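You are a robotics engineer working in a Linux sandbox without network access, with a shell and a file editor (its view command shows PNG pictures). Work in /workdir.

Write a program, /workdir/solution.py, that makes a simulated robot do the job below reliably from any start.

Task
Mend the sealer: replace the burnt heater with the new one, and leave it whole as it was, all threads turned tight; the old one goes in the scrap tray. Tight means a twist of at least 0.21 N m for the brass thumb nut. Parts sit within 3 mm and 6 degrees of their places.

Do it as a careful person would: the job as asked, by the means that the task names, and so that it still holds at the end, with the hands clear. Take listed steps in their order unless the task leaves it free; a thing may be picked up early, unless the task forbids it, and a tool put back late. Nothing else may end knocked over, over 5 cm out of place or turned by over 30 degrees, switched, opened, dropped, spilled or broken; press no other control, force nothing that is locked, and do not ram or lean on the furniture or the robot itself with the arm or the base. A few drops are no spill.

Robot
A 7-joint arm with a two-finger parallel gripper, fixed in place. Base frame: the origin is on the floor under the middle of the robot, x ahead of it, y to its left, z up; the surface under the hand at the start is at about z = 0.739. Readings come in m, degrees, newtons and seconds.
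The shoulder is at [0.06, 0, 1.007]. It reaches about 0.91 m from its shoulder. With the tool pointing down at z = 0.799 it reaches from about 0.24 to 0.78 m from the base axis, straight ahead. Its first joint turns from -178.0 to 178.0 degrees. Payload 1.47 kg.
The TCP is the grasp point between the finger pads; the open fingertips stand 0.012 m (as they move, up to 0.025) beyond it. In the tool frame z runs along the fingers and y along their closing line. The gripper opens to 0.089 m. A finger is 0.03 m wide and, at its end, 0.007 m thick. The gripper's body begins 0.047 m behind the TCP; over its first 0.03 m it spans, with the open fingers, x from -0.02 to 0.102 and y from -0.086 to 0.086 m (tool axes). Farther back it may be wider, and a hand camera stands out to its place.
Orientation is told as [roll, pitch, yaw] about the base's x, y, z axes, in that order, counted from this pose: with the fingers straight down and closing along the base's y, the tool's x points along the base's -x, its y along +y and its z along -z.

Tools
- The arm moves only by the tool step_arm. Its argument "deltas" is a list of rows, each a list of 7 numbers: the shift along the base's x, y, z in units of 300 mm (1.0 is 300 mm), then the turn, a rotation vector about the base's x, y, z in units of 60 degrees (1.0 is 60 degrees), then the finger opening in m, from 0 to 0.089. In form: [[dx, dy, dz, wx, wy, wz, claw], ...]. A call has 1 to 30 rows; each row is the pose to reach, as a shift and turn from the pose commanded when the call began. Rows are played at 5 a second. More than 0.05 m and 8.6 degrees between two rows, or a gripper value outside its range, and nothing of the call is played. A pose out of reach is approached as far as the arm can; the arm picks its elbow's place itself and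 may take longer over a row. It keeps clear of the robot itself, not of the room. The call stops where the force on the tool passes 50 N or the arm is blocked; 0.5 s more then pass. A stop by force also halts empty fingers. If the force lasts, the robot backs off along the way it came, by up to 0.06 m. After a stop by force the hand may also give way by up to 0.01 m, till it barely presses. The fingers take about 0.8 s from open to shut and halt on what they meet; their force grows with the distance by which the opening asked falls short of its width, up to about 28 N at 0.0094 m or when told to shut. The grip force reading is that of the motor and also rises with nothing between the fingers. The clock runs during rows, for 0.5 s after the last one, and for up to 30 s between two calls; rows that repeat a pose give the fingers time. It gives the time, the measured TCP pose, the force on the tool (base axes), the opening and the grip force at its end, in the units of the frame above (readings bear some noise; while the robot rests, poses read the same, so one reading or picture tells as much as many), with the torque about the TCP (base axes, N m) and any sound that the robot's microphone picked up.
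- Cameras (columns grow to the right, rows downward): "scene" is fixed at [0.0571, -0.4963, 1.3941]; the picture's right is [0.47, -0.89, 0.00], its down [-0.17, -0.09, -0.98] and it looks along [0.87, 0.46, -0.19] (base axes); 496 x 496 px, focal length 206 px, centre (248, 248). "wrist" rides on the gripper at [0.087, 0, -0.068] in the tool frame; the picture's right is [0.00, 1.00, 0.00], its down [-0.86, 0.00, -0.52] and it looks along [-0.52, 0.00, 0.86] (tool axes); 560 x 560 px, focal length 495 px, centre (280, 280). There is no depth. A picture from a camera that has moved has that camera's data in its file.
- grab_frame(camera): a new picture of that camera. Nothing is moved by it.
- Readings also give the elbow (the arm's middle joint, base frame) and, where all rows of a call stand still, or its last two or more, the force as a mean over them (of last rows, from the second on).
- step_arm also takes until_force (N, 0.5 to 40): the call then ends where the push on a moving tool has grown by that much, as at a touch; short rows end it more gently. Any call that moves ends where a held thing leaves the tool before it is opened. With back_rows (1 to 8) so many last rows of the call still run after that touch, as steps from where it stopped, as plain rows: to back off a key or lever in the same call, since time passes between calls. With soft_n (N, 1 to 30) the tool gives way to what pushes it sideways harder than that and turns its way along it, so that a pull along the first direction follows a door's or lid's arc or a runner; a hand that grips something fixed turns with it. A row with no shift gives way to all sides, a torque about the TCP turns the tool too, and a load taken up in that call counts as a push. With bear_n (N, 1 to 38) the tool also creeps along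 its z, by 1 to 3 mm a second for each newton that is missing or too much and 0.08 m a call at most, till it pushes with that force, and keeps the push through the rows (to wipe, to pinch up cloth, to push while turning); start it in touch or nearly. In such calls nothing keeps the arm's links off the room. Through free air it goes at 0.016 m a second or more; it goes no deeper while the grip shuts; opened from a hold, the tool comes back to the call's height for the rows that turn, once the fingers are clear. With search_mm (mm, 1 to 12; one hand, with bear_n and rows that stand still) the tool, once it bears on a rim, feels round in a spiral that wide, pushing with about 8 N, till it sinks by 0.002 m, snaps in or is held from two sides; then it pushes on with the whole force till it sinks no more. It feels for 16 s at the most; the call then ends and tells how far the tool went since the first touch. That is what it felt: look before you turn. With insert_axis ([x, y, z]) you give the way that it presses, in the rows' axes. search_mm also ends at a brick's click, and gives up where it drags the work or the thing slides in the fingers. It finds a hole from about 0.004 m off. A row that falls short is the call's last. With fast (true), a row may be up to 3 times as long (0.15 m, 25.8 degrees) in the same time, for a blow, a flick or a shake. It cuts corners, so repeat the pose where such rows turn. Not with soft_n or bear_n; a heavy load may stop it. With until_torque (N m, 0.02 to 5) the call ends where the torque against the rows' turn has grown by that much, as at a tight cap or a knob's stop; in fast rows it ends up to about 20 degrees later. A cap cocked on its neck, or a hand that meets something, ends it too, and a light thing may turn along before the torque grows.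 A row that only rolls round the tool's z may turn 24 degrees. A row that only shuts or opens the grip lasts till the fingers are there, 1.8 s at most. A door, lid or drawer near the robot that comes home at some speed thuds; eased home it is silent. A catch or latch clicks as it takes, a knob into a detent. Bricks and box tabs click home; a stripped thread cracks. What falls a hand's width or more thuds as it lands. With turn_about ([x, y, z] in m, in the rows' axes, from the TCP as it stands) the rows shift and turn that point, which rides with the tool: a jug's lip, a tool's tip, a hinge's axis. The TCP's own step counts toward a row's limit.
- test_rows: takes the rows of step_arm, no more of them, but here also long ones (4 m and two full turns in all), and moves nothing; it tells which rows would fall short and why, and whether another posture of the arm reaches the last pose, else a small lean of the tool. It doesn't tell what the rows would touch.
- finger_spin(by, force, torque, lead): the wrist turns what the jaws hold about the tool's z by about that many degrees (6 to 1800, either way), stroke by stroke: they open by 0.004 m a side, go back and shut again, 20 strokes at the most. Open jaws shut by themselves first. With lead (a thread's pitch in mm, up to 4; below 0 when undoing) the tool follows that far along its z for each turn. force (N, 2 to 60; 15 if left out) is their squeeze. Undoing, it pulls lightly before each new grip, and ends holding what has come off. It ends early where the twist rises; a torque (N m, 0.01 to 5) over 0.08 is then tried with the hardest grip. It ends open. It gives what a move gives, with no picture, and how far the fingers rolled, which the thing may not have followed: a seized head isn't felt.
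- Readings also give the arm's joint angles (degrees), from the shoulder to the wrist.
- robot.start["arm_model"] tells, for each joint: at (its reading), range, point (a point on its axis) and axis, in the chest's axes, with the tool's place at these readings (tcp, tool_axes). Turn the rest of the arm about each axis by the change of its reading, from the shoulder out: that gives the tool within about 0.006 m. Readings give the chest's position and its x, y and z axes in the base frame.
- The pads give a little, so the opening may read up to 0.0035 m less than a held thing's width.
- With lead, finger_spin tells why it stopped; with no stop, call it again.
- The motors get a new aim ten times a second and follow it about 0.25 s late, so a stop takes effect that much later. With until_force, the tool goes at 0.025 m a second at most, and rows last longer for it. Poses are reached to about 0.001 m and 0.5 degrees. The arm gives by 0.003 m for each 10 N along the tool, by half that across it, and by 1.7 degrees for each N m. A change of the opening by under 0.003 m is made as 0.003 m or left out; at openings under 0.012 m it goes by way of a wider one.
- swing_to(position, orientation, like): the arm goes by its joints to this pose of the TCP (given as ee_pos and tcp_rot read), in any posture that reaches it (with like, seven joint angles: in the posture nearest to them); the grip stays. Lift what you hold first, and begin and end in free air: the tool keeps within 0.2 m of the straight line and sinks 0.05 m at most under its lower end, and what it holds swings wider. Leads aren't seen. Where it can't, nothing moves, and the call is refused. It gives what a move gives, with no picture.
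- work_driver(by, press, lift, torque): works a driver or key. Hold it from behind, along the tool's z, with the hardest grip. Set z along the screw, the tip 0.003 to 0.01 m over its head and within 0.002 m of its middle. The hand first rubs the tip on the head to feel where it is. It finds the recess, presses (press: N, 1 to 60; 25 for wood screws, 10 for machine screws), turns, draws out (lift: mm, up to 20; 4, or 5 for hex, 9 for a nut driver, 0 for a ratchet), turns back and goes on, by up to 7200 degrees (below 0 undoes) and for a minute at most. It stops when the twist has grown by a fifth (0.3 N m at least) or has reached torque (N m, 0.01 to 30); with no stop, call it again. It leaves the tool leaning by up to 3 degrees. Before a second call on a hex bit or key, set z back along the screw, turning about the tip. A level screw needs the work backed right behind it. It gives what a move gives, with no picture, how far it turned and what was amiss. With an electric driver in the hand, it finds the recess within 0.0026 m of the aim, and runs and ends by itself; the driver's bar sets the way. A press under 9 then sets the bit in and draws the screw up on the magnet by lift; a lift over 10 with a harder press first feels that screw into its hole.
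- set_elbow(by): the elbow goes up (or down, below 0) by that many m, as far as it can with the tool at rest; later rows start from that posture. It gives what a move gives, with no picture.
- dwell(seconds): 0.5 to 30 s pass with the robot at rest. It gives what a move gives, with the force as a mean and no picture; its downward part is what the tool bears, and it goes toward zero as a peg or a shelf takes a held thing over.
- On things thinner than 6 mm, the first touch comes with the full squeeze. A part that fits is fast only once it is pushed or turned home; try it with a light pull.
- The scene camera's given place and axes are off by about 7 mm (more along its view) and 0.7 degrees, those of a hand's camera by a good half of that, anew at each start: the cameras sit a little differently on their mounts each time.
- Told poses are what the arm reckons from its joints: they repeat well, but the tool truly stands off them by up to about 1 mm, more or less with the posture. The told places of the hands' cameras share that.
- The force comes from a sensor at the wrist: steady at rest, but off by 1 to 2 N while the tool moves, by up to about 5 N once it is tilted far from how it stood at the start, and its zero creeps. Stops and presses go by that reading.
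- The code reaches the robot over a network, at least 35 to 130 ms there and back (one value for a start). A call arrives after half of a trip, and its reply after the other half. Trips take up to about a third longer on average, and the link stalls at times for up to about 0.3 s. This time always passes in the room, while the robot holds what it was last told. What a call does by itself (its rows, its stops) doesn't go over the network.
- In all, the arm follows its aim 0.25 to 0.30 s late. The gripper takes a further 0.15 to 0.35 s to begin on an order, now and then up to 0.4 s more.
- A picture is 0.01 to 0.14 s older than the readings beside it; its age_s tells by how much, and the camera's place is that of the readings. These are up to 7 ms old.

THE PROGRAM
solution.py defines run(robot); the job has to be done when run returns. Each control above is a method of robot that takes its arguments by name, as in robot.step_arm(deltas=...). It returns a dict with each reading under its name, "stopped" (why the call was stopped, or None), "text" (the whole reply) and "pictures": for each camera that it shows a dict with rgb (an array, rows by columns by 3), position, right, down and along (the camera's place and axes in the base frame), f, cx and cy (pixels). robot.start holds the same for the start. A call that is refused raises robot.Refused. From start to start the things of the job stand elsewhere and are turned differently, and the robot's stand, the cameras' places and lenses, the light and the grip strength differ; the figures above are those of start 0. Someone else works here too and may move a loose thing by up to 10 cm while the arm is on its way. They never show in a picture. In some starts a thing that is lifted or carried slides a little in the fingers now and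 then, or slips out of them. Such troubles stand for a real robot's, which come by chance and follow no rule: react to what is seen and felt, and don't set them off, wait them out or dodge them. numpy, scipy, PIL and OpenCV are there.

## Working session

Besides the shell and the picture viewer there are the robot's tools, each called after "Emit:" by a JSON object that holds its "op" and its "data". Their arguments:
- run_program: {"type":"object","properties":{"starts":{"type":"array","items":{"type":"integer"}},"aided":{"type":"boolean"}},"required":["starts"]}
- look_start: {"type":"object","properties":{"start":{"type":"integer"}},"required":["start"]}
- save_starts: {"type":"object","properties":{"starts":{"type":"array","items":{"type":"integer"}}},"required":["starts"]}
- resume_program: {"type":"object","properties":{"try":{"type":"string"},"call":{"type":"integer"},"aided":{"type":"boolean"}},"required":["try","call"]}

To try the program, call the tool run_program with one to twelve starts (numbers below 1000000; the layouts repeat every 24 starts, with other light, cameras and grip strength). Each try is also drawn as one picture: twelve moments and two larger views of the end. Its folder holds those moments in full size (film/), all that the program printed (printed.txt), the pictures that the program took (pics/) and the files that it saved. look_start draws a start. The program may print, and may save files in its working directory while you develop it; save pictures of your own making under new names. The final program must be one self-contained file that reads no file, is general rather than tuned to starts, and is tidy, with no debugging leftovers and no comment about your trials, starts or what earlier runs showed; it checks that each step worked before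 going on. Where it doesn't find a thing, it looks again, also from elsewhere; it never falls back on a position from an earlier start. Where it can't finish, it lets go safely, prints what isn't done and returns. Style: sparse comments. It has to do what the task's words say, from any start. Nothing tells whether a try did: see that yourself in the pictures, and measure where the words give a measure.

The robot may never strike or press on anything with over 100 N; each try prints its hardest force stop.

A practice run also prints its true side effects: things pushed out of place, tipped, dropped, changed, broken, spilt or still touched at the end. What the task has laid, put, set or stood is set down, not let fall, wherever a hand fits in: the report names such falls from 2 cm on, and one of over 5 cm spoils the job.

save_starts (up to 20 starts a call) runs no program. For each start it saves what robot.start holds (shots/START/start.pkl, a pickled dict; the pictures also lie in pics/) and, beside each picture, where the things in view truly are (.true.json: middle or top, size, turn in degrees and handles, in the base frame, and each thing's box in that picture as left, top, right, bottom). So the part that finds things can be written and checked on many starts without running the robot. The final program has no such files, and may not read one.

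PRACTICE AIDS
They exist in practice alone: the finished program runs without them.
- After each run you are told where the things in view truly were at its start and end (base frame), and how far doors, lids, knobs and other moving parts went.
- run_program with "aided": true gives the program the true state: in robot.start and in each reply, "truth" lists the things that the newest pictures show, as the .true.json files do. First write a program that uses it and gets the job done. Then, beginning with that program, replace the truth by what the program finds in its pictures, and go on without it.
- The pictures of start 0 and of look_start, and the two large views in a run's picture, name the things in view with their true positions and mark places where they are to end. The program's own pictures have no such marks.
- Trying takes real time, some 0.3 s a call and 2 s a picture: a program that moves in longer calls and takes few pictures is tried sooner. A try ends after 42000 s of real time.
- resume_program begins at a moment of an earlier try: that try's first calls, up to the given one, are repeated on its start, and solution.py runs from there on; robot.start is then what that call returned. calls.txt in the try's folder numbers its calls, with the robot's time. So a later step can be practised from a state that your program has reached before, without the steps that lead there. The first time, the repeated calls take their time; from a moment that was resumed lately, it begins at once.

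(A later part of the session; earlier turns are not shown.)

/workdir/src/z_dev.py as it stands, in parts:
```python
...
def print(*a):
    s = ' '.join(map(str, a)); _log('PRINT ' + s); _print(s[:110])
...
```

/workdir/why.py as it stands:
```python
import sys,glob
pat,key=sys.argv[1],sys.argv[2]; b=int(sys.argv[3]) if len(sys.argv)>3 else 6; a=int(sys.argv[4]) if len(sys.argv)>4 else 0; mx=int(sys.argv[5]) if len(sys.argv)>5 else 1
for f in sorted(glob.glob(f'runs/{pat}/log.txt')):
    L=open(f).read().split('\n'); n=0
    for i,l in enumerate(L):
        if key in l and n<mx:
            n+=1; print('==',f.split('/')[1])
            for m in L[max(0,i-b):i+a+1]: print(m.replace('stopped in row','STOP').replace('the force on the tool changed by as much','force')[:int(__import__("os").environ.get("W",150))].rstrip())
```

Emit:
{"op": "run_program", "data": {"starts": [131,132,133,134,135,136,137,138,139,140,141,142]}}

```text
start 131: the program ran to its end; ended at 881 s after 466 calls; force stops 0; side effects: none; picture: runs/026_start131/film.png
truly, at the start (base frame, m): insulating washer middle [0.551, 0.387, 0.775], turned -42.0 degrees; insulating washer middle [0.602, 0.341, 0.775], turned -42.0 degrees; heater middle [0.537, 0.222, 0.741], turned 35.0 degrees; heater middle [0.602, 0.341, 0.791], turned -42.0 degrees; knurled fin wheel middle [0.551, 0.387, 0.816], turned -42.0 degrees; knurled fin wheel middle [0.602, 0.341, 0.816], turned -42.0 degrees; bronze wheel collar middle [0.602, 0.341, 0.835], turned -42.0 degrees; bearing bridge middle [0.577, 0.364, 0.847], turned -42.0 degrees; brass thumb nut middle [0.503, 0.431, 0.86], turned -42.0 degrees; brass thumb nut middle [0.651, 0.297, 0.86], turned -42.0 degrees; burnt heater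 middle [0.551, 0.387, 0.791], turned -42.0 degrees; scrap tray top [0.36, 0.497, 0.734], turned -100.0 degrees
truly, at the end (base frame, m): knurled fin wheel middle [0.551, 0.387, 0.816], turned -42.0 degrees; knurled fin wheel middle [0.602, 0.341, 0.816], turned -42.0 degrees; bearing bridge middle [0.577, 0.364, 0.847], turned -42.0 degrees; brass thumb nut middle [0.503, 0.431, 0.86], turned -14.0 degrees; brass thumb nut middle [0.651, 0.297, 0.86], turned -13.0 degrees; burnt heater middle [0.36, 0.497, 0.745], turned -40.0 degrees; scrap tray top [0.36, 0.497, 0.734], turned -100.0 degrees
The sealer is mended.

start 132: the program ran to its end; ended at 951 s after 493 calls; force stops 0; side effects: none; picture: runs/026_start132/film.png
truly, at the start (base frame, m): insulating washer middle [0.622, -0.2, 0.789], turned -95.0 degrees; insulating washer middle [0.617, -0.269, 0.789], turned -95.0 degrees; heater middle [0.49, -0.279, 0.755], turned 129.0 degrees; heater middle [0.617, -0.269, 0.805], turned -95.0 degrees; knurled fin wheel middle [0.622, -0.2, 0.83], turned -95.0 degrees; knurled fin wheel middle [0.617, -0.269, 0.83], turned -95.0 degrees; bronze wheel collar middle [0.622, -0.2, 0.849], turned -95.0 degrees; bronze wheel collar middle [0.617, -0.269, 0.849], turned -95.0 degrees; bearing bridge middle [0.62, -0.235, 0.861], turned -95.0 degrees; brass thumb nut middle [0.628, -0.135, 0.874], turned -95.0 degrees; brass thumb nut middle [0.611, -0.334, 0.874], turned -95.0 degrees; burnt heater middle [0.622, -0.2, 0.805], turned -95.0 degrees; scrap tray top [0.839, 0.109, 0.748], turned -95.0 degrees
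truly, at the end (base frame, m): knurled fin wheel middle [0.623, -0.2, 0.83], turned -95.0 degrees; knurled fin wheel middle [0.617, -0.269, 0.83], turned -95.0 degrees; bearing bridge middle [0.62, -0.235, 0.861], turned -95.0 degrees; brass thumb nut middle [0.611, -0.334, 0.874], turned -66.0 degrees; burnt heater middle [0.838, 0.109, 0.759], turned 0.0 degrees; scrap tray top [0.839, 0.109, 0.748], turned -95.0 degrees
Trying again: the new heater is not where it was
The sealer is mended.

start 133: the program ran to its end; ended at 1057 s after 546 calls; force stops 0; side effects: none; picture: runs/026_start133/film.png
truly, at the start (base frame, m): insulating washer middle [0.516, -0.467, 0.793], turned -133.0 degrees; insulating washer middle [0.469, -0.517, 0.793], turned -133.0 degrees; heater middle [0.552, -0.607, 0.759], turned -42.0 degrees; heater middle [0.469, -0.517, 0.809], turned -133.0 degrees; knurled fin wheel middle [0.516, -0.467, 0.834], turned -133.0 degrees; knurled fin wheel middle [0.469, -0.517, 0.834], turned -133.0 degrees; bronze wheel collar middle [0.516, -0.467, 0.853], turned -133.0 degrees; bronze wheel collar middle [0.469, -0.517, 0.853], turned -133.0 degrees; bearing bridge middle [0.492, -0.492, 0.865], turned -133.0 degrees; brass thumb nut middle [0.561, -0.42, 0.878], turned -133.0 degrees; brass thumb nut middle [0.424, -0.565, 0.878], turned -133.0 degrees; burnt heater middle [0.516, -0.467, 0.809], turned -133.0 degrees; scrap tray top [0.669, -0.256, 0.752], turned -33.0 degrees
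truly, at the end (base frame, m): knurled fin wheel middle [0.516, -0.467, 0.834], turned -133.0 degrees; knurled fin wheel middle [0.469, -0.517, 0.834], turned -133.0 degrees; bearing bridge middle [0.492, -0.493, 0.865], turned -133.0 degrees; brass thumb nut middle [0.561, -0.42, 0.878], turned -98.0 degrees; brass thumb nut middle [0.424, -0.565, 0.878], turned -124.0 degrees; burnt heater middle [0.668, -0.256, 0.763], turned -145.0 degrees; scrap tray top [0.669, -0.256, 0.752], turned -33.0 degrees
Trying again: the burnt heater slid in the fingers
Trying again: the wheel slid in the fingers
Trying again: the wheel slid in the fingers
Trying again: the collar slid in the fingers
Trying again: the bridge was not gripped
The sealer is mended.

start 134: the program ran to its end; ended at 1146 s after 542 calls; force stops 0; side effects: none; picture: runs/026_start134/film.png
truly, at the start (base frame, m): insulating washer middle [0.713, 0.122, 0.785], turned -55.0 degrees; insulating washer middle [0.753, 0.065, 0.785], turned -55.0 degrees; heater middle [0.635, -0.001, 0.751], turned 98.0 degrees; heater middle [0.753, 0.065, 0.801], turned -55.0 degrees; knurled fin wheel middle [0.713, 0.122, 0.825], turned -55.0 degrees; knurled fin wheel middle [0.753, 0.065, 0.825], turned -55.0 degrees; bronze wheel collar middle [0.713, 0.122, 0.845], turned -55.0 degrees; bronze wheel collar middle [0.753, 0.065, 0.845], turned -55.0 degrees; bearing bridge middle [0.733, 0.093, 0.857], turned -55.0 degrees; brass thumb nut middle [0.676, 0.175, 0.869], turned -55.0 degrees; brass thumb nut middle [0.79, 0.011, 0.869], turned -55.0 degrees; burnt heater middle [0.713, 0.122, 0.801], turned -55.0 degrees; scrap tray top [0.551, 0.288, 0.744], turned 83.0 degrees
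truly, at the end (base frame, m): knurled fin wheel middle [0.713, 0.122, 0.825], turned -56.0 degrees; knurled fin wheel middle [0.753, 0.065, 0.825], turned -55.0 degrees; bearing bridge middle [0.733, 0.094, 0.857], turned -55.0 degrees; brass thumb nut middle [0.676, 0.175, 0.869], turned -20.0 degrees; brass thumb nut middle [0.79, 0.011, 0.869], turned -18.0 degrees; burnt heater middle [0.551, 0.288, 0.755], turned -37.0 degrees; scrap tray top [0.551, 0.288, 0.744], turned 83.0 degrees; scrap tray middle [0.551, 0.288, 0.755], turned 83.0 degrees
Trying again: the collar was not gripped
The sealer is mended.

start 135: the program ran to its end; ended at 899 s after 477 calls; force stops 0; side effects: none; picture: runs/026_start135/film.png
truly, at the start (base frame, m): insulating washer middle [0.524, 0.448, 0.792], turned -33.0 degrees; insulating washer middle [0.582, 0.411, 0.792], turned -33.0 degrees; heater middle [0.434, 0.369, 0.758], turned -116.0 degrees; heater middle [0.582, 0.411, 0.808], turned -33.0 degrees; knurled fin wheel middle [0.524, 0.448, 0.832], turned -33.0 degrees; knurled fin wheel middle [0.582, 0.411, 0.832], turned -33.0 degrees; bronze wheel collar middle [0.524, 0.448, 0.852], turned -33.0 degrees; bearing bridge middle [0.553, 0.43, 0.864], turned -33.0 degrees; brass thumb nut middle [0.468, 0.483, 0.876], turned -33.0 degrees; brass thumb nut middle [0.637, 0.376, 0.876], turned -33.0 degrees; burnt heater middle [0.523, 0.448, 0.808], turned -33.0 degrees; scrap tray top [0.355, 0.613, 0.751], turned -125.0 degrees
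truly, at the end (base frame, m): knurled fin wheel middle [0.523, 0.448, 0.832], turned -33.0 degrees; knurled fin wheel middle [0.582, 0.411, 0.832], turned -33.0 degrees; bearing bridge middle [0.553, 0.429, 0.864], turned -33.0 degrees; brass thumb nut middle [0.468, 0.483, 0.876], turned -1.0 degrees; brass thumb nut middle [0.637, 0.376, 0.876], turned -1.0 degrees; burnt heater middle [0.355, 0.613, 0.762], turned -35.0 degrees; scrap tray top [0.355, 0.613, 0.751], turned -125.0 degrees
Trying again: a move was stopped (stopped in row 6: the held thing left the tool; the commanded pose is now th
The sealer is mended.

start 136: the program ran to its end; ended at 994 s after 525 calls; force stops 1, the hardest at 130 N; side effects: none; picture: runs/026_start136/film.png
truly, at the start (base frame, m): insulating washer middle [0.615, -0.292, 0.79], turned -104.0 degrees; insulating washer middle [0.598, -0.359, 0.79], turned -104.0 degrees; heater middle [0.708, -0.35, 0.756], turned -10.0 degrees; heater middle [0.598, -0.358, 0.806], turned -104.0 degrees; knurled fin wheel middle [0.615, -0.292, 0.831], turned -104.0 degrees; knurled fin wheel middle [0.598, -0.359, 0.831], turned -104.0 degrees; bronze wheel collar middle [0.615, -0.292, 0.85], turned -104.0 degrees; bronze wheel collar middle [0.598, -0.359, 0.85], turned -104.0 degrees; bearing bridge middle [0.606, -0.325, 0.862], turned -104.0 degrees; brass thumb nut middle [0.631, -0.228, 0.875], turned -104.0 degrees; brass thumb nut middle [0.582, -0.422, 0.875], turned -104.0 degrees; burnt heater middle [0.615, -0.292, 0.806], turned -104.0 degrees; scrap tray top [0.88, -0.024, 0.749], turned -104.0 degrees
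truly, at the end (base frame, m): knurled fin wheel middle [0.615, -0.292, 0.831], turned -104.0 degrees; knurled fin wheel middle [0.598, -0.359, 0.831], turned -104.0 degrees; bearing bridge middle [0.606, -0.325, 0.862], turned -104.0 degrees; brass thumb nut middle [0.631, -0.228, 0.875], turned -121.0 degrees; brass thumb nut middle [0.582, -0.422, 0.875], turned -52.0 degrees; burnt heater middle [0.879, -0.024, 0.76], turned -14.0 degrees; scrap tray top [0.88, -0.024, 0.749], turned -104.0 degrees
Trying again: the right thumb nut left no room for the fingers
The sealer is mended.

start 137: the program ran to its end; ended at 942 s after 482 calls; force stops 0; side effects: none; picture: runs/026_start137/film.png
truly, at the start (base frame, m): insulating washer middle [0.623, -0.283, 0.78], turned -93.0 degrees; insulating washer middle [0.619, -0.351, 0.78], turned -93.0 degrees; heater middle [0.448, -0.215, 0.746], turned 103.0 degrees; heater middle [0.619, -0.351, 0.796], turned -93.0 degrees; knurled fin wheel middle [0.623, -0.283, 0.821], turned -93.0 degrees; knurled fin wheel middle [0.619, -0.351, 0.821], turned -93.0 degrees; bronze wheel collar middle [0.623, -0.283, 0.84], turned -93.0 degrees; bronze wheel collar middle [0.619, -0.351, 0.84], turned -93.0 degrees; bearing bridge middle [0.621, -0.317, 0.852], turned -93.0 degrees; brass thumb nut middle [0.626, -0.217, 0.865], turned -93.0 degrees; brass thumb nut middle [0.615, -0.417, 0.865], turned -93.0 degrees; burnt heater middle [0.623, -0.282, 0.796], turned -93.0 degrees; scrap tray top [0.83, 0.032, 0.739], turned -93.0 degrees
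truly, at the end (base frame, m): insulating washer middle [0.622, -0.283, 0.78], turned -93.0 degrees; insulating washer middle [0.619, -0.351, 0.78], turned -93.0 degrees; knurled fin wheel middle [0.623, -0.282, 0.821], turned -93.0 degrees; knurled fin wheel middle [0.619, -0.351, 0.821], turned -93.0 degrees; bearing bridge middle [0.621, -0.317, 0.852], turned -94.0 degrees; brass thumb nut middle [0.626, -0.217, 0.865], turned -111.0 degrees; brass thumb nut middle [0.615, -0.417, 0.865], turned -73.0 degrees; burnt heater middle [0.831, 0.032, 0.75], turned -23.0 degrees; scrap tray top [0.83, 0.032, 0.739], turned -93.0 degrees
The sealer is mended.

start 138: the program ran to its end; ended at 927 s after 486 calls; force stops 0; side effects: none; picture: runs/026_start138/film.png
truly, at the start (base frame, m): insulating washer middle [0.662, 0.182, 0.79], turned -54.0 degrees; insulating washer middle [0.703, 0.126, 0.79], turned -54.0 degrees; heater middle [0.548, 0.123, 0.756], turned -74.0 degrees; heater middle [0.702, 0.126, 0.806], turned -54.0 degrees; knurled fin wheel middle [0.662, 0.182, 0.831], turned -54.0 degrees; knurled fin wheel middle [0.703, 0.126, 0.831], turned -54.0 degrees; bronze wheel collar middle [0.662, 0.182, 0.85], turned -54.0 degrees; bronze wheel collar middle [0.703, 0.126, 0.85], turned -54.0 degrees; bearing bridge middle [0.682, 0.154, 0.862], turned -54.0 degrees; brass thumb nut middle [0.624, 0.236, 0.875], turned -54.0 degrees; brass thumb nut middle [0.741, 0.073, 0.875], turned -54.0 degrees; burnt heater middle [0.662, 0.182, 0.806], turned -54.0 degrees; scrap tray top [0.628, 0.558, 0.749], turned -54.0 degrees
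truly, at the end (base frame, m): knurled fin wheel middle [0.663, 0.182, 0.831], turned -54.0 degrees; knurled fin wheel middle [0.703, 0.126, 0.831], turned -54.0 degrees; bearing bridge middle [0.683, 0.154, 0.862], turned -55.0 degrees; brass thumb nut middle [0.624, 0.236, 0.875], turned -19.0 degrees; brass thumb nut middle [0.741, 0.073, 0.875], turned -30.0 degrees; burnt heater middle [0.628, 0.558, 0.76], turned 26.0 degrees; scrap tray top [0.628, 0.558, 0.749], turned -54.0 degrees
The sealer is mended.

start 139: the program ran to its end; ended at 994 s after 527 calls; force stops 0; side effects: none; picture: runs/026_start139/film.png
truly, at the start (base frame, m): insulating washer middle [0.42, -0.506, 0.783], turned -127.0 degrees; insulating washer middle [0.378, -0.561, 0.783], turned -127.0 degrees; heater middle [0.307, -0.377, 0.749], turned -5.0 degrees; heater middle [0.378, -0.561, 0.799], turned -127.0 degrees; knurled fin wheel middle [0.42, -0.506, 0.824], turned -127.0 degrees; knurled fin wheel middle [0.378, -0.561, 0.824], turned -127.0 degrees; bronze wheel collar middle [0.42, -0.506, 0.843], turned -127.0 degrees; bronze wheel collar middle [0.378, -0.561, 0.843], turned -127.0 degrees; bearing bridge middle [0.399, -0.534, 0.855], turned -127.0 degrees; brass thumb nut middle [0.459, -0.454, 0.868], turned -127.0 degrees; brass thumb nut middle [0.338, -0.614, 0.868], turned -127.0 degrees; burnt heater middle [0.42, -0.506, 0.799], turned -127.0 degrees; scrap tray top [0.768, -0.362, 0.742], turned -127.0 degrees
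truly, at the end (base frame, m): knurled fin wheel middle [0.42, -0.507, 0.824], turned -126.0 degrees; knurled fin wheel middle [0.378, -0.561, 0.824], turned -127.0 degrees; bearing bridge middle [0.398, -0.534, 0.855], turned -127.0 degrees; brass thumb nut middle [0.459, -0.454, 0.868], turned 138.0 degrees; brass thumb nut middle [0.338, -0.614, 0.868], turned -103.0 degrees; burnt heater middle [0.768, -0.362, 0.753], turned -18.0 degrees; scrap tray top [0.768, -0.362, 0.742], turned -127.0 degrees
Trying again: a move was stopped (stopped in row 11: the held thing left the tool; the commanded pose is now t
Trying again: a move was stopped (stopped in row 5: the held thing left the tool; the commanded pose is now th
Trying again: a move was stopped (stopped in row 6: the held thing left the tool; the commanded pose is now th
The sealer is mended.

start 140: the program ran to its end; ended at 996 s after 492 calls; force stops 0; side effects: none; picture: runs/026_start140/film.png
truly, at the start (base frame, m): insulating washer middle [0.624, 0.277, 0.776], turned -50.0 degrees; insulating washer middle [0.669, 0.224, 0.776], turned -50.0 degrees; heater middle [0.474, 0.42, 0.742], turned -54.0 degrees; heater middle [0.669, 0.224, 0.792], turned -50.0 degrees; knurled fin wheel middle [0.624, 0.277, 0.817], turned -50.0 degrees; knurled fin wheel middle [0.669, 0.224, 0.817], turned -50.0 degrees; bronze wheel collar middle [0.624, 0.277, 0.836], turned -50.0 degrees; bronze wheel collar middle [0.669, 0.224, 0.836], turned -50.0 degrees; bearing bridge middle [0.646, 0.25, 0.848], turned -50.0 degrees; brass thumb nut middle [0.581, 0.327, 0.861], turned -50.0 degrees; brass thumb nut middle [0.711, 0.174, 0.861], turned -50.0 degrees; burnt heater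 middle [0.624, 0.277, 0.792], turned -50.0 degrees; scrap tray top [0.557, 0.648, 0.735], turned -50.0 degrees
truly, at the end (base frame, m): knurled fin wheel middle [0.624, 0.277, 0.817], turned -49.0 degrees; knurled fin wheel middle [0.669, 0.224, 0.817], turned -50.0 degrees; bearing bridge middle [0.647, 0.251, 0.848], turned -49.0 degrees; brass thumb nut middle [0.581, 0.327, 0.861], turned -13.0 degrees; brass thumb nut middle [0.711, 0.174, 0.861], turned -24.0 degrees; burnt heater middle [0.558, 0.648, 0.746], turned 41.0 degrees; scrap tray top [0.557, 0.648, 0.735], turned -50.0 degrees
The sealer is mended.

start 141: the program ran to its end; ended at 932 s after 495 calls; force stops 0; side effects: none; picture: runs/026_start141/film.png
truly, at the start (base frame, m): insulating washer middle [0.653, 0.233, 0.786], turned -52.0 degrees; insulating washer middle [0.696, 0.179, 0.786], turned -52.0 degrees; heater middle [0.567, 0.117, 0.752], turned 160.0 degrees; heater middle [0.696, 0.179, 0.802], turned -52.0 degrees; knurled fin wheel middle [0.653, 0.233, 0.826], turned -52.0 degrees; knurled fin wheel middle [0.696, 0.179, 0.826], turned -52.0 degrees; bronze wheel collar middle [0.653, 0.233, 0.846], turned -52.0 degrees; bearing bridge middle [0.675, 0.206, 0.858], turned -52.0 degrees; brass thumb nut middle [0.613, 0.284, 0.87], turned -52.0 degrees; brass thumb nut middle [0.737, 0.127, 0.87], turned -52.0 degrees; burnt heater middle [0.653, 0.233, 0.802], turned -52.0 degrees; scrap tray top [0.6, 0.606, 0.745], turned -52.0 degrees
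truly, at the end (base frame, m): knurled fin wheel middle [0.653, 0.233, 0.826], turned -52.0 degrees; knurled fin wheel middle [0.696, 0.179, 0.826], turned -52.0 degrees; bearing bridge middle [0.675, 0.205, 0.858], turned -51.0 degrees; brass thumb nut middle [0.613, 0.284, 0.87], turned -17.0 degrees; brass thumb nut middle [0.737, 0.127, 0.87], turned -26.0 degrees; burnt heater middle [0.597, 0.602, 0.756], turned 48.0 degrees; scrap tray top [0.6, 0.606, 0.745], turned -52.0 degrees
Trying again: the wheel was not gripped
The sealer is mended.

start 142: the program ran to its end; ended at 1114 s after 529 calls; force stops 0; side effects: none; picture: runs/026_start142/film.png
truly, at the start (base frame, m): heater middle [0.326, -0.532, 0.741], turned 154.0 degrees; knurled fin wheel middle [0.467, -0.525, 0.816], turned -122.0 degrees; knurled fin wheel middle [0.43, -0.584, 0.816], turned -122.0 degrees; bearing bridge middle [0.448, -0.555, 0.847], turned -122.0 degrees; brass thumb nut middle [0.501, -0.47, 0.86], turned -122.0 degrees; brass thumb nut middle [0.396, -0.64, 0.86], turned -122.0 degrees; scrap tray top [0.799, -0.348, 0.734], turned -122.0 degrees
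truly, at the end (base frame, m): knurled fin wheel middle [0.467, -0.525, 0.816], turned -122.0 degrees; knurled fin wheel middle [0.43, -0.584, 0.816], turned -122.0 degrees; bearing bridge middle [0.448, -0.555, 0.847], turned -122.0 degrees; brass thumb nut middle [0.501, -0.47, 0.86], turned -84.0 degrees; brass thumb nut middle [0.396, -0.64, 0.86], turned -30.0 degrees; burnt heater middle [0.799, -0.347, 0.745], turned -17.0 degrees; scrap tray top [0.799, -0.348, 0.734], turned -122.0 degrees
The sealer is mended.
```

```bash
cd /workdir; W=230 python3 why.py '026_start136' 'left no room' 14 16 1
```

```text
== 026_start136
408 t755 screw_on.screw_down.tighten.stroke p98.1,3.6,147.3 r-0.7,0.6,138.5 F-3.0,2.8,10.1 T-0.15,0.14,0.16 g29.2 q-29,32,9,86,-5,62,22
409 t756 screw_on.let_go.jaws p98.1,3.6,147.3 r-0.6,0.6,138.5 F-0.8,-0.1,0.0 T0.10,-0.06,0.02 g44.4 q-29,32,9,85,-5,62,22
410 t758 screw_on.check_seated.rise.travel p99.7,-0.3,166.9 r-1.0,0.0,138.0 F-0.8,-0.1,0.2 T0.11,-0.05,0.01 g44.4 q-29,31,9,84,-4,65,23
411 t759 screw_on.check_seated.jaws p99.6,-0.3,166.7 r-1.0,-0.1,138.0 F-0.8,-0.1,0.1 T0.11,-0.07,0.00 g88.4 q-29,31,9,84,-4,65,23
412 LOOK screw_on.check_seated left thumb nut
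   FIND 0.61 [-0.3 -0.1  0. ] y0.0
413 t764 screw_on.take.pick_up.go_over p-159.8,-120.5,75.8 r-0.8,-0.2,-104.4 F-0.7,-0.0,-0.4 T0.09,-0.05,0.02 g88.4 q-65,35,19,95,-14,53,-116
414 LOOK screw_on.take.pick_up.sight right thumb nut
   FIND 0.79 [-0.3 -0.3  0. ] y0.0
   FIND 0.30 [-0. -0.  0.] y0.0
415 t766 screw_on.take.pick_up.reach_down.travel p-160.5,-120.2,40.9 r-0.9,-0.1,-104.5 F-0.9,0.1,0.0 T0.12,-0.03,0.01 g46.0 q-64,39,18,95,-16,49,-115
416 t768 screw_on.take.pick_up.reach_down p-160.7,-119.4,24.6 r-0.3,-0.2,-104.4 F-0.7,0.5,2.0 T0.11,-0.18,-0.01 g40.0 q-64,40,18,96,-16,46,-114  STOP 7: force as
417 t770 back_off p-160.3,-120.4,24.2 r-0.7,-0.5,-104.4 F-1.0,-0.5,1.3 T0.11,-0.02,0.01 g45.6 q-63,40,17,96,-16,47,-114
418 t773 back_off p-160.4,-120.6,175.9 r-0.8,-0.2,-104.4 F-0.9,0.2,-0.2 T0.12,-0.02,0.01 g45.6 q-65,28,20,88,-11,66,-118
PRINT Trying again: the right thumb nut left no room for the fingers
419 t778 screw_on.take_stock.find_again.locate.search.look_at.go_over p-150.5,-134.6,219.6 r-0.7,25.1,131.0 F-1.1,-0.3,-0.6 T0.12,-0.11,0.06 g88.8 q-54,6,5,120,1,29,-1
420 LOOK screw_on.take_stock.find_again.locate.search.look_at right thumb nut
   FIND 0.86 [-1.1  6.6 -0.6] y0.0 | 0.16 [  22.4 -177.7   12.7] y0.0
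421 t784 screw_on.take_stock.find_again.locate.lay_out.inspect.look_at.go_over p-191.1,-135.8,173.1 r-0.6,5.1,50.9 F-1.0,0.1,0.1 T0.13,-0.02,-0.01 g88.8 q-48,26,-3,90,-4,62,80
422 LOOK screw_on.take_stock.find_again.locate.lay_out.inspect.look_at right thumb nut
423 t787 screw_on.take_stock.find_again.locate.lay_out.inspect.look_at.go_over p-155.5,-127.9,176.7 r-0.5,20.0,130.9 F-1.3,-0.1,-0.3 T0.14,-0.07,0.05 g88.8 q-57,13,8,116,-2,31,1
424 LOOK screw_on.take_stock.find_again.locate.lay_out.inspect.look_at right thumb nut
425 t791 screw_on.take_stock.find_again.locate.lay_out.inspect.look_at.go_over p-135.2,-97.7,173.1 r-0.5,5.0,-149.3 F-0.9,-0.1,-0.2 T0.12,-0.05,0.02 g88.8 q-66,29,23,89,-7,64,-73
426 LOOK screw_on.take_stock.find_again.locate.lay_out.inspect.look_at right thumb nut
   TILTED 3 at [-160. -120.   15.] [-160.3 -120.3   12.8] axis [-0.01 -0.02 -1.  ]
427 t797 screw_on.take_stock.find_again.locate.lay_out.lay_flat.feel_down.go_over p-153.3,-114.7,172.8 r-0.5,1.6,61.8 F-1.5,-0.3,0.2 T0.18,-0.11,0.01 g44.4 q-45,26,-3,91,0,62,70
428 t800 screw_on.take_stock.find_again.locate.lay_out.lay_flat.feel_down.go_over p-159.6,-122.0,80.7 r-0.3,0.0,6.7 F-1.1,0.1,0.2 T0.14,-0.04,0.02 g44.4 q-41,33,-10,96,7,51,120
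429 t804 screw_on.take_stock.find_again.locate.lay_out.lay_flat.feel_down p-159.9,-121.3,31.3 r-0.3,0.0,6.8 F-0.7,-0.1,-0.1 T0.06,-0.05,0.02 g44.4 q-42,38,-8,97,7,45,120
430 t806 screw_on.take_stock.find_again.locate.lay_out.lay_flat.tip_down.jaws p-160.0,-121.4,31.3 r-0.3,0.0,6.7 F-0.9,0.0,0.0 T0.10,-0.05,0.02 g29.6 q-42,38,-8,97,7,45,120
431 t807 screw_on.take_stock.find_again.locate.lay_out.lay_flat.tip_down.travel p-160.0,-121.8,60.9 r-0.3,0.0,6.8 F-0.8,-0.1,-0.8 T0.10,-0.06,0.02 g29.6 q-42,35,-9,97,6,49,120
432 t809 screw_on.take_stock.find_again.locate.lay_out.lay_flat.tip_down.put_tilted.go_over p-161.4,-122.7,72.3 r-0.5,-1.7,30.7 F-1.0,-0.0,-0.7 T0.13,-0.06,0.02 g29.6 q-46,33,-5,97,5,49,96
```

```bash
cd /workdir && grep 'stopped in' runs/026_start136/log.txt | grep -v 'changed by as much\|torque' | cut -c1-260; grep -n -i 'force' runs/026_start136/calls.txt | grep -v until_force | head -5 | cut -c1-300; head -3 runs/026_start136/calls.txt | cut -c1-300; grep -h 'stopped in' runs/026_start136/log.txt | sed 's/.*stopped in row [0-9]*//' | sort | uniq -c
```

```text
393 t739 screw_on.screw_down.tighten.stroke p100.2,-0.5,157.9 r1.0,0.1,170.6 F0.8,-8.2,15.0 T0.21,0.11,-0.01 g29.6 q-33,32,15,85,-10,64,-6  stopped in row 2: the force on the tool passed its limit at 13
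1 3.6 s swing_to
2 5.4 s swing_to
3 6.2 s step_arm
      6 : the force on the tool changed by as much as
      7 : the force on the tool changed by as much as 
      1 : the force on the tool passed its limit at 13
      2 : the torque grew by the amount asked; the co
```

```bash
cd /workdir && W=200 python3 why.py '026_start136' 'passed its limit' 56 16 1 | sed 's/screw_on.//; s/screw_down.//' | grep -v 'let_go\|regrip.stroke'
```

```text
== 026_start136
337 t622 stroke p100.2,-0.1,153.8 r0.1,0.1,48.2 F-0.6,0.1,-0.1 T0.13,-0.03,0.03 g29.2 q-18,32,-4,85,3,64,108
341 t629 regrip.close_on.jaws p99.6,0.0,154.5 r0.0,0.0,-91.6 F-0.7,1.9,0.1 T0.09,-0.09,0.01 g29.6 q-47,36,34,84,-21,66,-98
342 t631 stroke p100.6,-0.2,153.7 r0.1,0.0,121.5 F-0.7,0.6,-0.1 T0.12,-0.05,0.01 g29.6 q-28,32,9,85,-5,64,40
343 t633 stroke p100.7,0.2,153.8 r0.0,-0.1,48.0 F0.4,2.5,0.0 T0.13,-0.02,0.04 g29.6 q-20,32,-2,85,2,63,109
347 t639 regrip.close_on.jaws p100.2,-0.1,153.7 r0.3,0.1,-91.8 F-0.7,1.5,0.0 T0.12,-0.05,0.02 g30.0 q-48,36,36,85,-22,66,-97
348 t642 stroke p100.2,0.2,153.2 r0.3,0.0,121.5 F-0.4,0.0,-0.1 T0.08,-0.07,0.04 g30.0 q-29,32,10,85,-6,64,40
349 t643 stroke p100.1,0.1,153.0 r0.2,0.1,48.1 F-0.9,-0.2,-0.1 T0.12,-0.06,0.04 g30.0 q-18,32,-4,85,2,64,109
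353 t650 regrip.close_on.jaws p100.4,-0.1,153.1 r0.4,0.0,-91.5 F-0.5,2.6,0.0 T0.10,-0.07,0.03 g29.2 q-47,36,34,85,-21,65,-98
354 t652 stroke p100.2,-0.0,152.4 r0.3,0.0,121.8 F-0.7,-0.1,-0.4 T0.12,-0.09,0.00 g29.2 q-28,32,8,85,-5,64,39
355 t653 stroke p100.1,-0.1,152.2 r0.1,0.1,48.3 F-0.7,-0.1,0.0 T0.12,-0.05,0.01 g29.2 q-19,32,-3,85,2,64,109
359 t660 regrip.close_on.jaws p99.4,0.1,152.7 r0.3,0.0,-91.9 F-1.8,2.3,-0.2 T0.10,-0.04,0.01 g29.6 q-48,36,35,85,-22,66,-97
360 t662 stroke p100.8,-0.5,152.1 r0.0,-0.1,121.8 F0.8,-1.1,0.5 T0.08,-0.06,-0.02 g29.6 q-29,32,9,85,-5,63,40
361 t664 stroke p100.9,0.4,151.7 r0.1,-0.2,47.9 F1.1,2.3,-0.3 T0.17,-0.16,0.04 g29.6 q-18,32,-5,85,3,63,109
365 t670 regrip.close_on.jaws p100.3,0.0,151.3 r0.0,0.0,-91.6 F-0.9,0.6,-0.1 T0.10,-0.06,0.01 g30.0 q-47,36,34,85,-21,66,-98
366 t676 stroke p100.2,0.1,150.6 r0.1,0.1,126.4 F-0.9,-0.3,-0.2 T0.08,-0.07,0.02 g30.0 q-30,32,11,85,-6,63,36
367 t680 stroke p100.2,-0.1,150.3 r0.1,0.2,48.5 F-0.8,-0.4,0.0 T0.11,-0.08,0.01 g30.0 q-19,32,-4,85,2,63,108
371 t687 regrip.close_on.jaws p100.3,-0.4,150.2 r0.3,-0.1,-91.9 F-0.7,1.3,0.1 T0.11,-0.10,0.02 g29.2 q-47,36,34,85,-22,65,-97
372 t693 stroke p100.3,-0.3,149.7 r0.2,0.1,126.7 F-1.0,-0.2,-0.1 T0.15,-0.06,0.02 g29.2 q-29,32,9,85,-6,63,35
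373 t697 stroke p100.2,-0.2,149.4 r0.1,0.2,48.5 F-0.9,-0.2,0.0 T0.11,-0.06,0.03 g29.2 q-20,32,-3,85,1,63,109
377 t704 regrip.close_on.jaws p99.9,-0.3,149.5 r0.2,-0.1,-91.9 F-0.9,1.0,0.2 T0.15,-0.10,0.00 g29.6 q-47,36,34,85,-21,65,-97
378 t710 stroke p100.6,-0.3,149.1 r0.2,0.0,126.7 F-1.1,-0.1,-0.2 T0.13,-0.07,0.03 g29.6 q-28,32,9,85,-6,63,35
379 t714 stroke p100.7,0.2,148.8 r0.2,0.1,48.3 F-0.5,3.1,0.0 T0.17,-0.02,0.04 g29.6 q-19,32,-3,85,2,63,109
383 t721 regrip.close_on.jaws p100.5,-0.2,149.1 r0.3,-0.1,-91.8 F-0.9,1.3,0.2 T0.12,-0.14,0.03 g30.0 q-48,36,36,85,-22,65,-97
384 t728 stroke p100.1,0.2,148.6 r0.2,0.0,126.6 F-1.0,-0.0,0.2 T0.13,-0.07,0.03 g30.0 q-30,32,10,85,-6,63,36
385 t730 stroke p100.0,0.1,148.5 r0.1,0.0,87.9 F-0.8,-0.7,-0.1 T0.11,-0.29,-0.10 g30.0 q-24,32,3,85,-2,63,71  STOP 10: the torque grew by the amount asked; the co
388 t734 tighten.regrip.close_on.jaws p100.4,-0.1,149.0 r0.2,0.0,178.5 F0.1,-0.0,0.0 T0.08,-0.14,0.05 g30.0 q-34,33,17,86,-10,63,-14
389 t735 tighten.stroke p100.4,-0.1,148.9 r0.2,0.0,176.8 F-0.7,0.3,0.0 T0.18,-0.04,0.17 g30.0 q-34,33,16,86,-10,63,-12
390 t736 tighten.stroke p100.4,-0.1,148.9 r0.2,0.0,174.8 F-1.3,-0.2,0.1 T0.14,-0.06,0.28 g30.0 q-34,33,16,85,-10,63,-11
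391 t737 tighten.stroke p100.4,-0.2,148.7 r0.2,0.0,173.0 F-0.8,0.0,0.3 T0.10,-0.04,0.26 g30.0 q-34,33,16,85,-10,63,-9
392 t738 tighten.stroke p100.4,-0.2,148.6 r0.2,0.0,170.8 F-0.4,-0.1,0.2 T0.08,-0.04,0.20 g29.6 q-33,33,15,85,-9,63,-7
393 t739 tighten.stroke p100.2,-0.5,157.9 r1.0,0.1,170.6 F0.8,-8.2,15.0 T0.21,0.11,-0.01 g29.6 q-33,32,15,85,-10,64,-6  STOP 2: the force on the tool passed its limit at 13
394 t740 tighten.stroke p99.9,2.1,150.6 r-0.5,0.4,166.1 F-0.1,-4.2,14.9 T0.10,0.08,-0.08 g29.2 q-33,33,15,85,-8,63,-3
395 t742 tighten.stroke p99.9,2.3,150.3 r-0.4,0.4,164.4 F-0.4,-4.7,14.9 T0.06,0.05,0.18 g28.8 q-33,33,14,85,-8,63,-2
396 t742 tighten.stroke p99.8,2.6,149.8 r-0.2,0.5,162.9 F-1.8,-2.5,13.2 T0.06,0.01,0.31 g28.8 q-32,33,14,85,-8,63,0
397 t744 tighten.stroke p99.7,2.7,149.4 r-0.5,0.8,160.8 F-0.7,-1.2,14.2 T-0.02,0.07,0.33 g29.2 q-32,32,14,85,-8,62,2
398 t745 tighten.stroke p99.6,3.1,149.1 r-0.7,0.5,158.7 F-1.1,0.4,11.7 T0.11,-0.02,0.25 g29.6 q-32,33,13,85,-7,62,4
399 t746 tighten.stroke p99.5,3.0,148.6 r-0.6,0.8,156.6 F-1.2,1.0,11.4 T0.08,-0.04,0.31 g29.6 q-32,32,13,86,-7,62,6
400 t747 tighten.stroke p99.3,2.7,148.0 r-0.8,0.5,154.5 F-1.4,-1.4,11.7 T0.02,0.03,0.28 g29.6 q-32,33,12,85,-7,62,8
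401 t748 tighten.stroke p99.3,2.8,147.6 r-0.6,0.5,152.5 F-1.4,-0.6,10.5 T0.05,-0.01,0.28 g29.6 q-31,33,12,85,-7,62,10
402 t749 tighten.stroke p99.1,3.0,147.5 r-0.5,0.6,150.6 F-2.2,4.2,8.3 T-0.17,0.09,0.35 g30.0 q-31,33,11,85,-6,62,11
403 t750 tighten.stroke p99.0,3.2,147.5 r-0.5,0.5,148.7 F-2.3,1.8,10.5 T-0.15,0.16,0.35 g30.0 q-30,33,11,85,-6,62,13
404 t751 tighten.stroke p98.9,3.0,147.5 r-0.5,0.6,146.7 F-2.4,0.9,9.9 T-0.08,0.10,0.30 g30.0 q-30,32,11,85,-6,62,15
405 t752 tighten.stroke p98.8,3.4,147.5 r-0.5,0.4,144.6 F-2.5,1.9,8.8 T-0.16,0.13,0.25 g29.6 q-30,33,10,85,-6,62,17
406 t753 tighten.stroke p98.5,3.5,147.5 r-0.6,0.5,142.7 F-1.8,2.1,9.3 T-0.19,0.18,0.19 g29.6 q-30,33,10,85,-6,62,19
407 t754 tighten.stroke p98.4,3.7,147.5 r-0.6,0.6,140.5 F-2.6,3.5,9.2 T-0.13,0.16,0.18 g29.6 q-29,32,10,85,-5,62,21
408 t755 tighten.stroke p98.1,3.6,147.3 r-0.7,0.6,138.5 F-3.0,2.8,10.1 T-0.15,0.14,0.16 g29.2 q-29,32,9,86,-5,62,22
```

```bash
cd /workdir && grep 'passed its limit' runs/*/log.txt | cut -c1-170; cat > t5.py <<'E'
import glob,re,numpy as np,collections
n=0; N=collections.Counter()
for f in sorted(glob.glob('runs/*/log.txt')):
    prev=None; k=0
    for l in open(f):
        w=l.split()
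        if len(w)>7 and w[3].startswith('p') and w[5].startswith('F'):
            p=np.array(eval(w[3][1:])); F=np.array(eval(w[5][1:]))
            if 'tighten.stroke' in w[2] and 'regrip' not in w[2]:
                n+=1; k+=1
                if abs(p[2]-prev[2])>0.8 or np.linalg.norm(F)>7: N[f]+=1; N[f]<3 and print(f[5:18],l[:120].strip())
            else:
                if k: N['k',k]+=1
                k=0
            prev=p
print(n,sorted((k[1],v) for k,v in N.items() if k[0]=='k'))
E
python3 t5.py; cat tq.py; python3 tq.py '026*' | cut -c1-170
```

```text
runs/024_start109/log.txt:338 t617 fit.take_stock.find_again.locate.lay_out.lay_flat.tip_down.jaws p9.3,-79.1,38.5 r-0.2,39.9,163.4 F-0.9,0.5,0.5 T0.14,0.02,0.10 g0.0 q-8
runs/026_start136/log.txt:393 t739 screw_on.screw_down.tighten.stroke p100.2,-0.5,157.9 r1.0,0.1,170.6 F0.8,-8.2,15.0 T0.21,0.11,-0.01 g29.6 q-33,32,15,85,-10,64,-6  stop
009_start0/lo 413 t782 screw_on.tighten.stroke p99.7,0.2,149.4 r0.2,0.0,-159.8 F0.4,-0.3,0.1 T-0.02,-0.06,0.02 g38.4 q4,88,-19
009_start10/l 604 t1082 screw_on.tighten.stroke p100.4,-0.1,155.3 r0.0,0.0,-138.0 F0.2,0.5,1.2 T-0.05,0.05,0.00 g38.4 q10,68,-16
009_start13/l 358 t661 screw_on.tighten.stroke p100.0,0.8,155.7 r0.0,0.0,160.0 F0.1,0.1,0.3 T0.02,0.04,-0.01 g38.2 q-11,70,-24
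009_start13/l 615 t1103 screw_on.tighten.stroke p-100.5,-0.0,149.5 r0.1,0.1,143.2 F0.2,-0.1,-0.2 T-0.01,0.02,-0.02 g38.2 q-12,63,-25
021_start112/ 495 t961 screw_on.screw_down.tighten.stroke p-100.2,-0.0,148.3 r0.1,-0.1,159.5 F-0.8,-0.4,-0.1 T0.19,-0.09,0.00 g29.1 q-
022_start118/ 410 t825 screw_on.screw_down.tighten.stroke p100.0,-0.8,151.0 r0.4,-0.2,139.6 F0.4,-4.7,1.2 T-0.08,0.12,-0.04 g29.6 q-59
023_start124/ 393 t718 screw_on.screw_down.tighten.stroke p99.9,0.8,151.8 r-0.3,0.4,178.4 F2.1,-0.3,4.6 T0.08,0.05,0.25 g29.6 q-11,26,
026_start136/ 393 t739 screw_on.screw_down.tighten.stroke p100.2,-0.5,157.9 r1.0,0.1,170.6 F0.8,-8.2,15.0 T0.21,0.11,-0.01 g29.6 q-33,
026_start136/ 394 t740 screw_on.screw_down.tighten.stroke p99.9,2.1,150.6 r-0.5,0.4,166.1 F-0.1,-4.2,14.9 T0.10,0.08,-0.08 g29.2 q-33,
026_start137/ 392 t766 screw_on.screw_down.tighten.stroke p98.6,-1.6,149.8 r0.0,0.1,171.7 F1.6,-6.9,2.9 T-0.01,0.15,0.15 g32.4 q-24,30
1775 [(1, 23), (3, 13), (4, 13), (5, 8), (6, 15), (7, 41), (8, 20), (9, 16), (10, 7), (11, 5), (12, 6), (13, 6), (14, 5), (15, 1), (17, 1), (18, 4), (19, 2), (20, 2), (23, 1), (26, 15)]
import glob,re,sys,numpy as np
for f in sorted(glob.glob(f'runs/{sys.argv[1]}/log.txt')):
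    L=open(f).read().split('\n'); out=[]; cur=[]; idle=0
    for l in L:
        if 'tighten.regrip.stroke' in l: idle=float(re.search(r' T\S+,\S+,(\S+)',l)[1]); cur=[]
        elif 'tighten.stroke' in l: cur.append(float(re.search(r' T\S+,\S+,(\S+)',l)[1])-idle)
        elif cur: out.append(f'{len(cur)}:'+' '.join(f'{c:.2f}' for c in cur[-4:])); cur=[]
    print(f.split('/')[1],' | '.join(out))
026_start131 3:0.26 0.39 0.44 | 8:0.27 0.32 0.35 0.38
026_start132 12:0.21 0.32 0.38 0.40 | 6:0.29 0.31 0.36 0.40
026_start133 3:0.32 0.36 0.39 | 7:0.33 0.36 0.32 0.39
026_start134 7:0.28 0.31 0.40 0.45 | 13:0.25 0.30 0.33 0.39
026_start135 3:0.38 0.33 0.31 | 6:0.30 0.33 0.35 0.40
026_start136 20:0.24 0.18 0.17 0.15 | 10:0.26 0.34 0.38 0.39
026_start137 7:0.15 0.41 0.37 0.35 | 7:0.27 0.32 0.38 0.39
026_start138 10:0.20 0.36 0.43 0.43 | 7:0.31 0.29 0.38 0.42
026_start139 3:0.46 0.46 0.31 | 7:0.29 0.31 0.39 0.41
026_start140 11:0.25 0.28 0.35 0.40 | 8:0.08 0.33 0.37 0.42
026_start141 11:0.25 0.33 0.39 0.45 | 7:0.29 0.34 0.35 0.38
026_start142 7:0.26 0.32 0.38 0.41 | 19:0.25 0.34 0.42 0.34
```

```bash
cd /workdir && show(){ echo == $1; awk -v a=$2 -v b=$3 '$1>=a && $1<=b' runs/$1/log.txt | sed 's/screw_on.screw_down.//; s/ q.*//; s/ t[0-9]* / /' | grep -v 'let_go\|regrip.stroke'; }; show 022_start118 403 413; show 023_start124 385 396; show 026_start137 385 396; show 021_start112 486 497
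```

```text
== 022_start118
403 tighten.regrip.close_on.jaws p99.6,-0.5,149.4 r0.2,0.1,153.4 F-0.8,-0.2,0.7 T-0.03,-0.01,0.02 g29.6
404 tighten.stroke p99.6,-0.5,149.2 r0.2,0.1,152.2 F-0.5,-0.3,0.5 T-0.06,-0.02,0.11 g29.6
405 tighten.stroke p99.6,-0.5,149.0 r0.2,0.0,149.9 F-0.1,-0.2,1.0 T-0.01,-0.01,0.05 g29.2
406 tighten.stroke p99.5,-0.8,148.9 r0.1,-0.1,147.9 F-0.4,-0.9,1.0 T-0.04,-0.02,0.09 g29.2
407 tighten.stroke p99.6,-0.5,148.9 r0.2,-0.3,146.0 F-1.1,-3.0,0.8 T0.02,-0.01,0.18 g29.2
408 tighten.stroke p99.5,-0.6,148.8 r0.1,0.1,144.2 F-0.9,-2.5,-0.1 T-0.05,-0.04,0.25 g28.8
409 tighten.stroke p99.6,-0.3,148.8 r0.1,-0.2,142.3 F-0.7,-2.8,-0.6 T-0.06,0.06,0.27 g28.8
410 tighten.stroke p100.0,-0.8,151.0 r0.4,-0.2,139.6 F0.4,-4.7,1.2 T-0.08,0.12,-0.04 g29.6
411 tighten.stroke p99.8,-0.5,151.0 r0.2,0.0,137.7 F-1.0,-3.5,0.9 T0.12,0.01,0.07 g29.6
412 tighten.stroke p99.6,-0.0,151.0 r0.1,0.2,135.8 F-1.8,0.5,1.5 T-0.20,0.01,-0.09 g29.6
413 tighten.stroke p99.6,-0.3,150.9 r0.0,0.2,133.8 F-2.3,1.9,2.0 T-0.01,0.05,0.13 g29.2
== 023_start124
386 tighten.regrip.close_on.jaws p99.9,0.2,148.6 r-0.1,0.1,-167.7 F1.5,0.0,0.7 T0.02,0.12,-0.09 g29.6
387 tighten.stroke p99.8,0.2,148.6 r-0.2,0.1,-169.7 F2.2,-1.1,0.5 T0.03,0.00,0.14 g29.6
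388 tighten.stroke p99.8,0.1,148.6 r-0.3,0.0,-171.5 F2.4,-1.3,0.5 T0.05,0.02,0.13 g29.6
389 tighten.stroke p99.8,0.2,148.6 r-0.3,0.0,-173.5 F2.3,-1.0,0.6 T0.05,0.04,0.07 g29.3
390 tighten.stroke p99.7,0.3,148.6 r-0.4,0.0,-175.3 F2.6,-0.6,0.4 T-0.11,0.03,0.08 g29.3
391 tighten.stroke p99.7,0.3,148.5 r-0.2,0.0,-177.5 F2.9,1.3,-0.1 T0.03,0.05,0.19 g29.3
392 tighten.stroke p99.7,0.2,148.5 r-0.3,0.0,-179.3 F3.2,-0.9,0.3 T-0.01,0.02,0.27 g28.7
393 tighten.stroke p99.9,0.8,151.8 r-0.3,0.4,178.4 F2.1,-0.3,4.6 T0.08,0.05,0.25 g29.6
394 tighten.stroke p99.9,1.1,151.7 r-0.1,0.2,177.0 F1.7,-0.8,4.9 T0.03,0.03,0.32 g29.6
395 tighten.stroke p99.9,1.0,151.5 r-0.1,0.4,175.0 F1.2,-0.4,3.5 T0.07,-0.02,0.30 g29.9
396 tighten.stroke p99.8,1.0,151.4 r-0.1,0.5,172.5 F1.5,0.4,3.2 T0.10,0.05,0.27 g29.9
== 026_start137
385 stroke p99.6,-0.1,148.2 r-0.2,0.0,83.8 F0.1,0.4,0.4 T0.05,-0.18,-0.14 g28.9
388 tighten.regrip.close_on.jaws p99.5,0.3,149.0 r0.0,0.2,179.6 F0.0,0.3,0.1 T0.21,0.17,-0.04 g29.6
389 tighten.stroke p99.5,0.2,148.8 r0.0,0.2,177.7 F0.0,0.7,-0.5 T0.00,0.07,0.07 g29.3
390 tighten.stroke p99.5,0.1,148.8 r0.0,0.1,175.9 F-0.4,0.4,-0.4 T0.09,0.06,0.16 g29.3
391 tighten.stroke p99.6,-0.0,148.7 r0.0,0.1,173.9 F-0.3,0.6,-0.5 T0.03,0.13,0.22 g29.3
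392 tighten.stroke p98.6,-1.6,149.8 r0.0,0.1,171.7 F1.6,-6.9,2.9 T-0.01,0.15,0.15 g32.4
393 tighten.stroke p99.6,-0.5,150.4 r0.1,-0.1,170.3 F-0.9,-3.3,0.0 T0.09,0.12,0.41 g29.3
394 tighten.stroke p99.7,-0.0,150.3 r0.2,-0.1,168.2 F-1.0,-0.6,0.6 T0.13,0.07,0.37 g29.6
395 tighten.stroke p99.5,0.2,150.3 r0.2,-0.1,166.2 F-0.8,0.5,1.7 T0.11,0.07,0.35 g29.6
== 021_start112
489 regrip.close_on.jaws p-99.5,0.3,148.8 r0.3,-0.1,-108.5 F-1.1,1.8,-0.3 T0.01,-0.15,0.00 g28.8
490 stroke p-100.5,0.7,148.5 r0.0,0.2,109.4 F-1.4,3.7,-0.1 T0.05,-0.09,0.01 g28.8
491 stroke p-100.6,0.2,148.3 r-0.1,0.2,68.5 F0.7,-0.5,0.0 T-0.13,-0.31,-0.19 g28.8
494 tighten.regrip.close_on.jaws p-100.1,-0.1,149.5 r0.2,0.0,161.4 F-1.2,0.3,-0.1 T0.13,-0.10,-0.10 g29.1
495 tighten.stroke p-100.2,-0.0,148.3 r0.1,-0.1,159.5 F-0.8,-0.4,-0.1 T0.19,-0.09,0.00 g29.1
496 tighten.stroke p-100.1,0.1,148.4 r0.0,-0.2,157.5 F-1.2,0.2,-1.8 T0.20,-0.09,0.11 g29.1
497 tighten.stroke p-100.1,0.1,148.4 r0.1,-0.3,155.9 F-0.4,-1.1,-3.0 T-0.05,-0.08,0.25 g28.8
```

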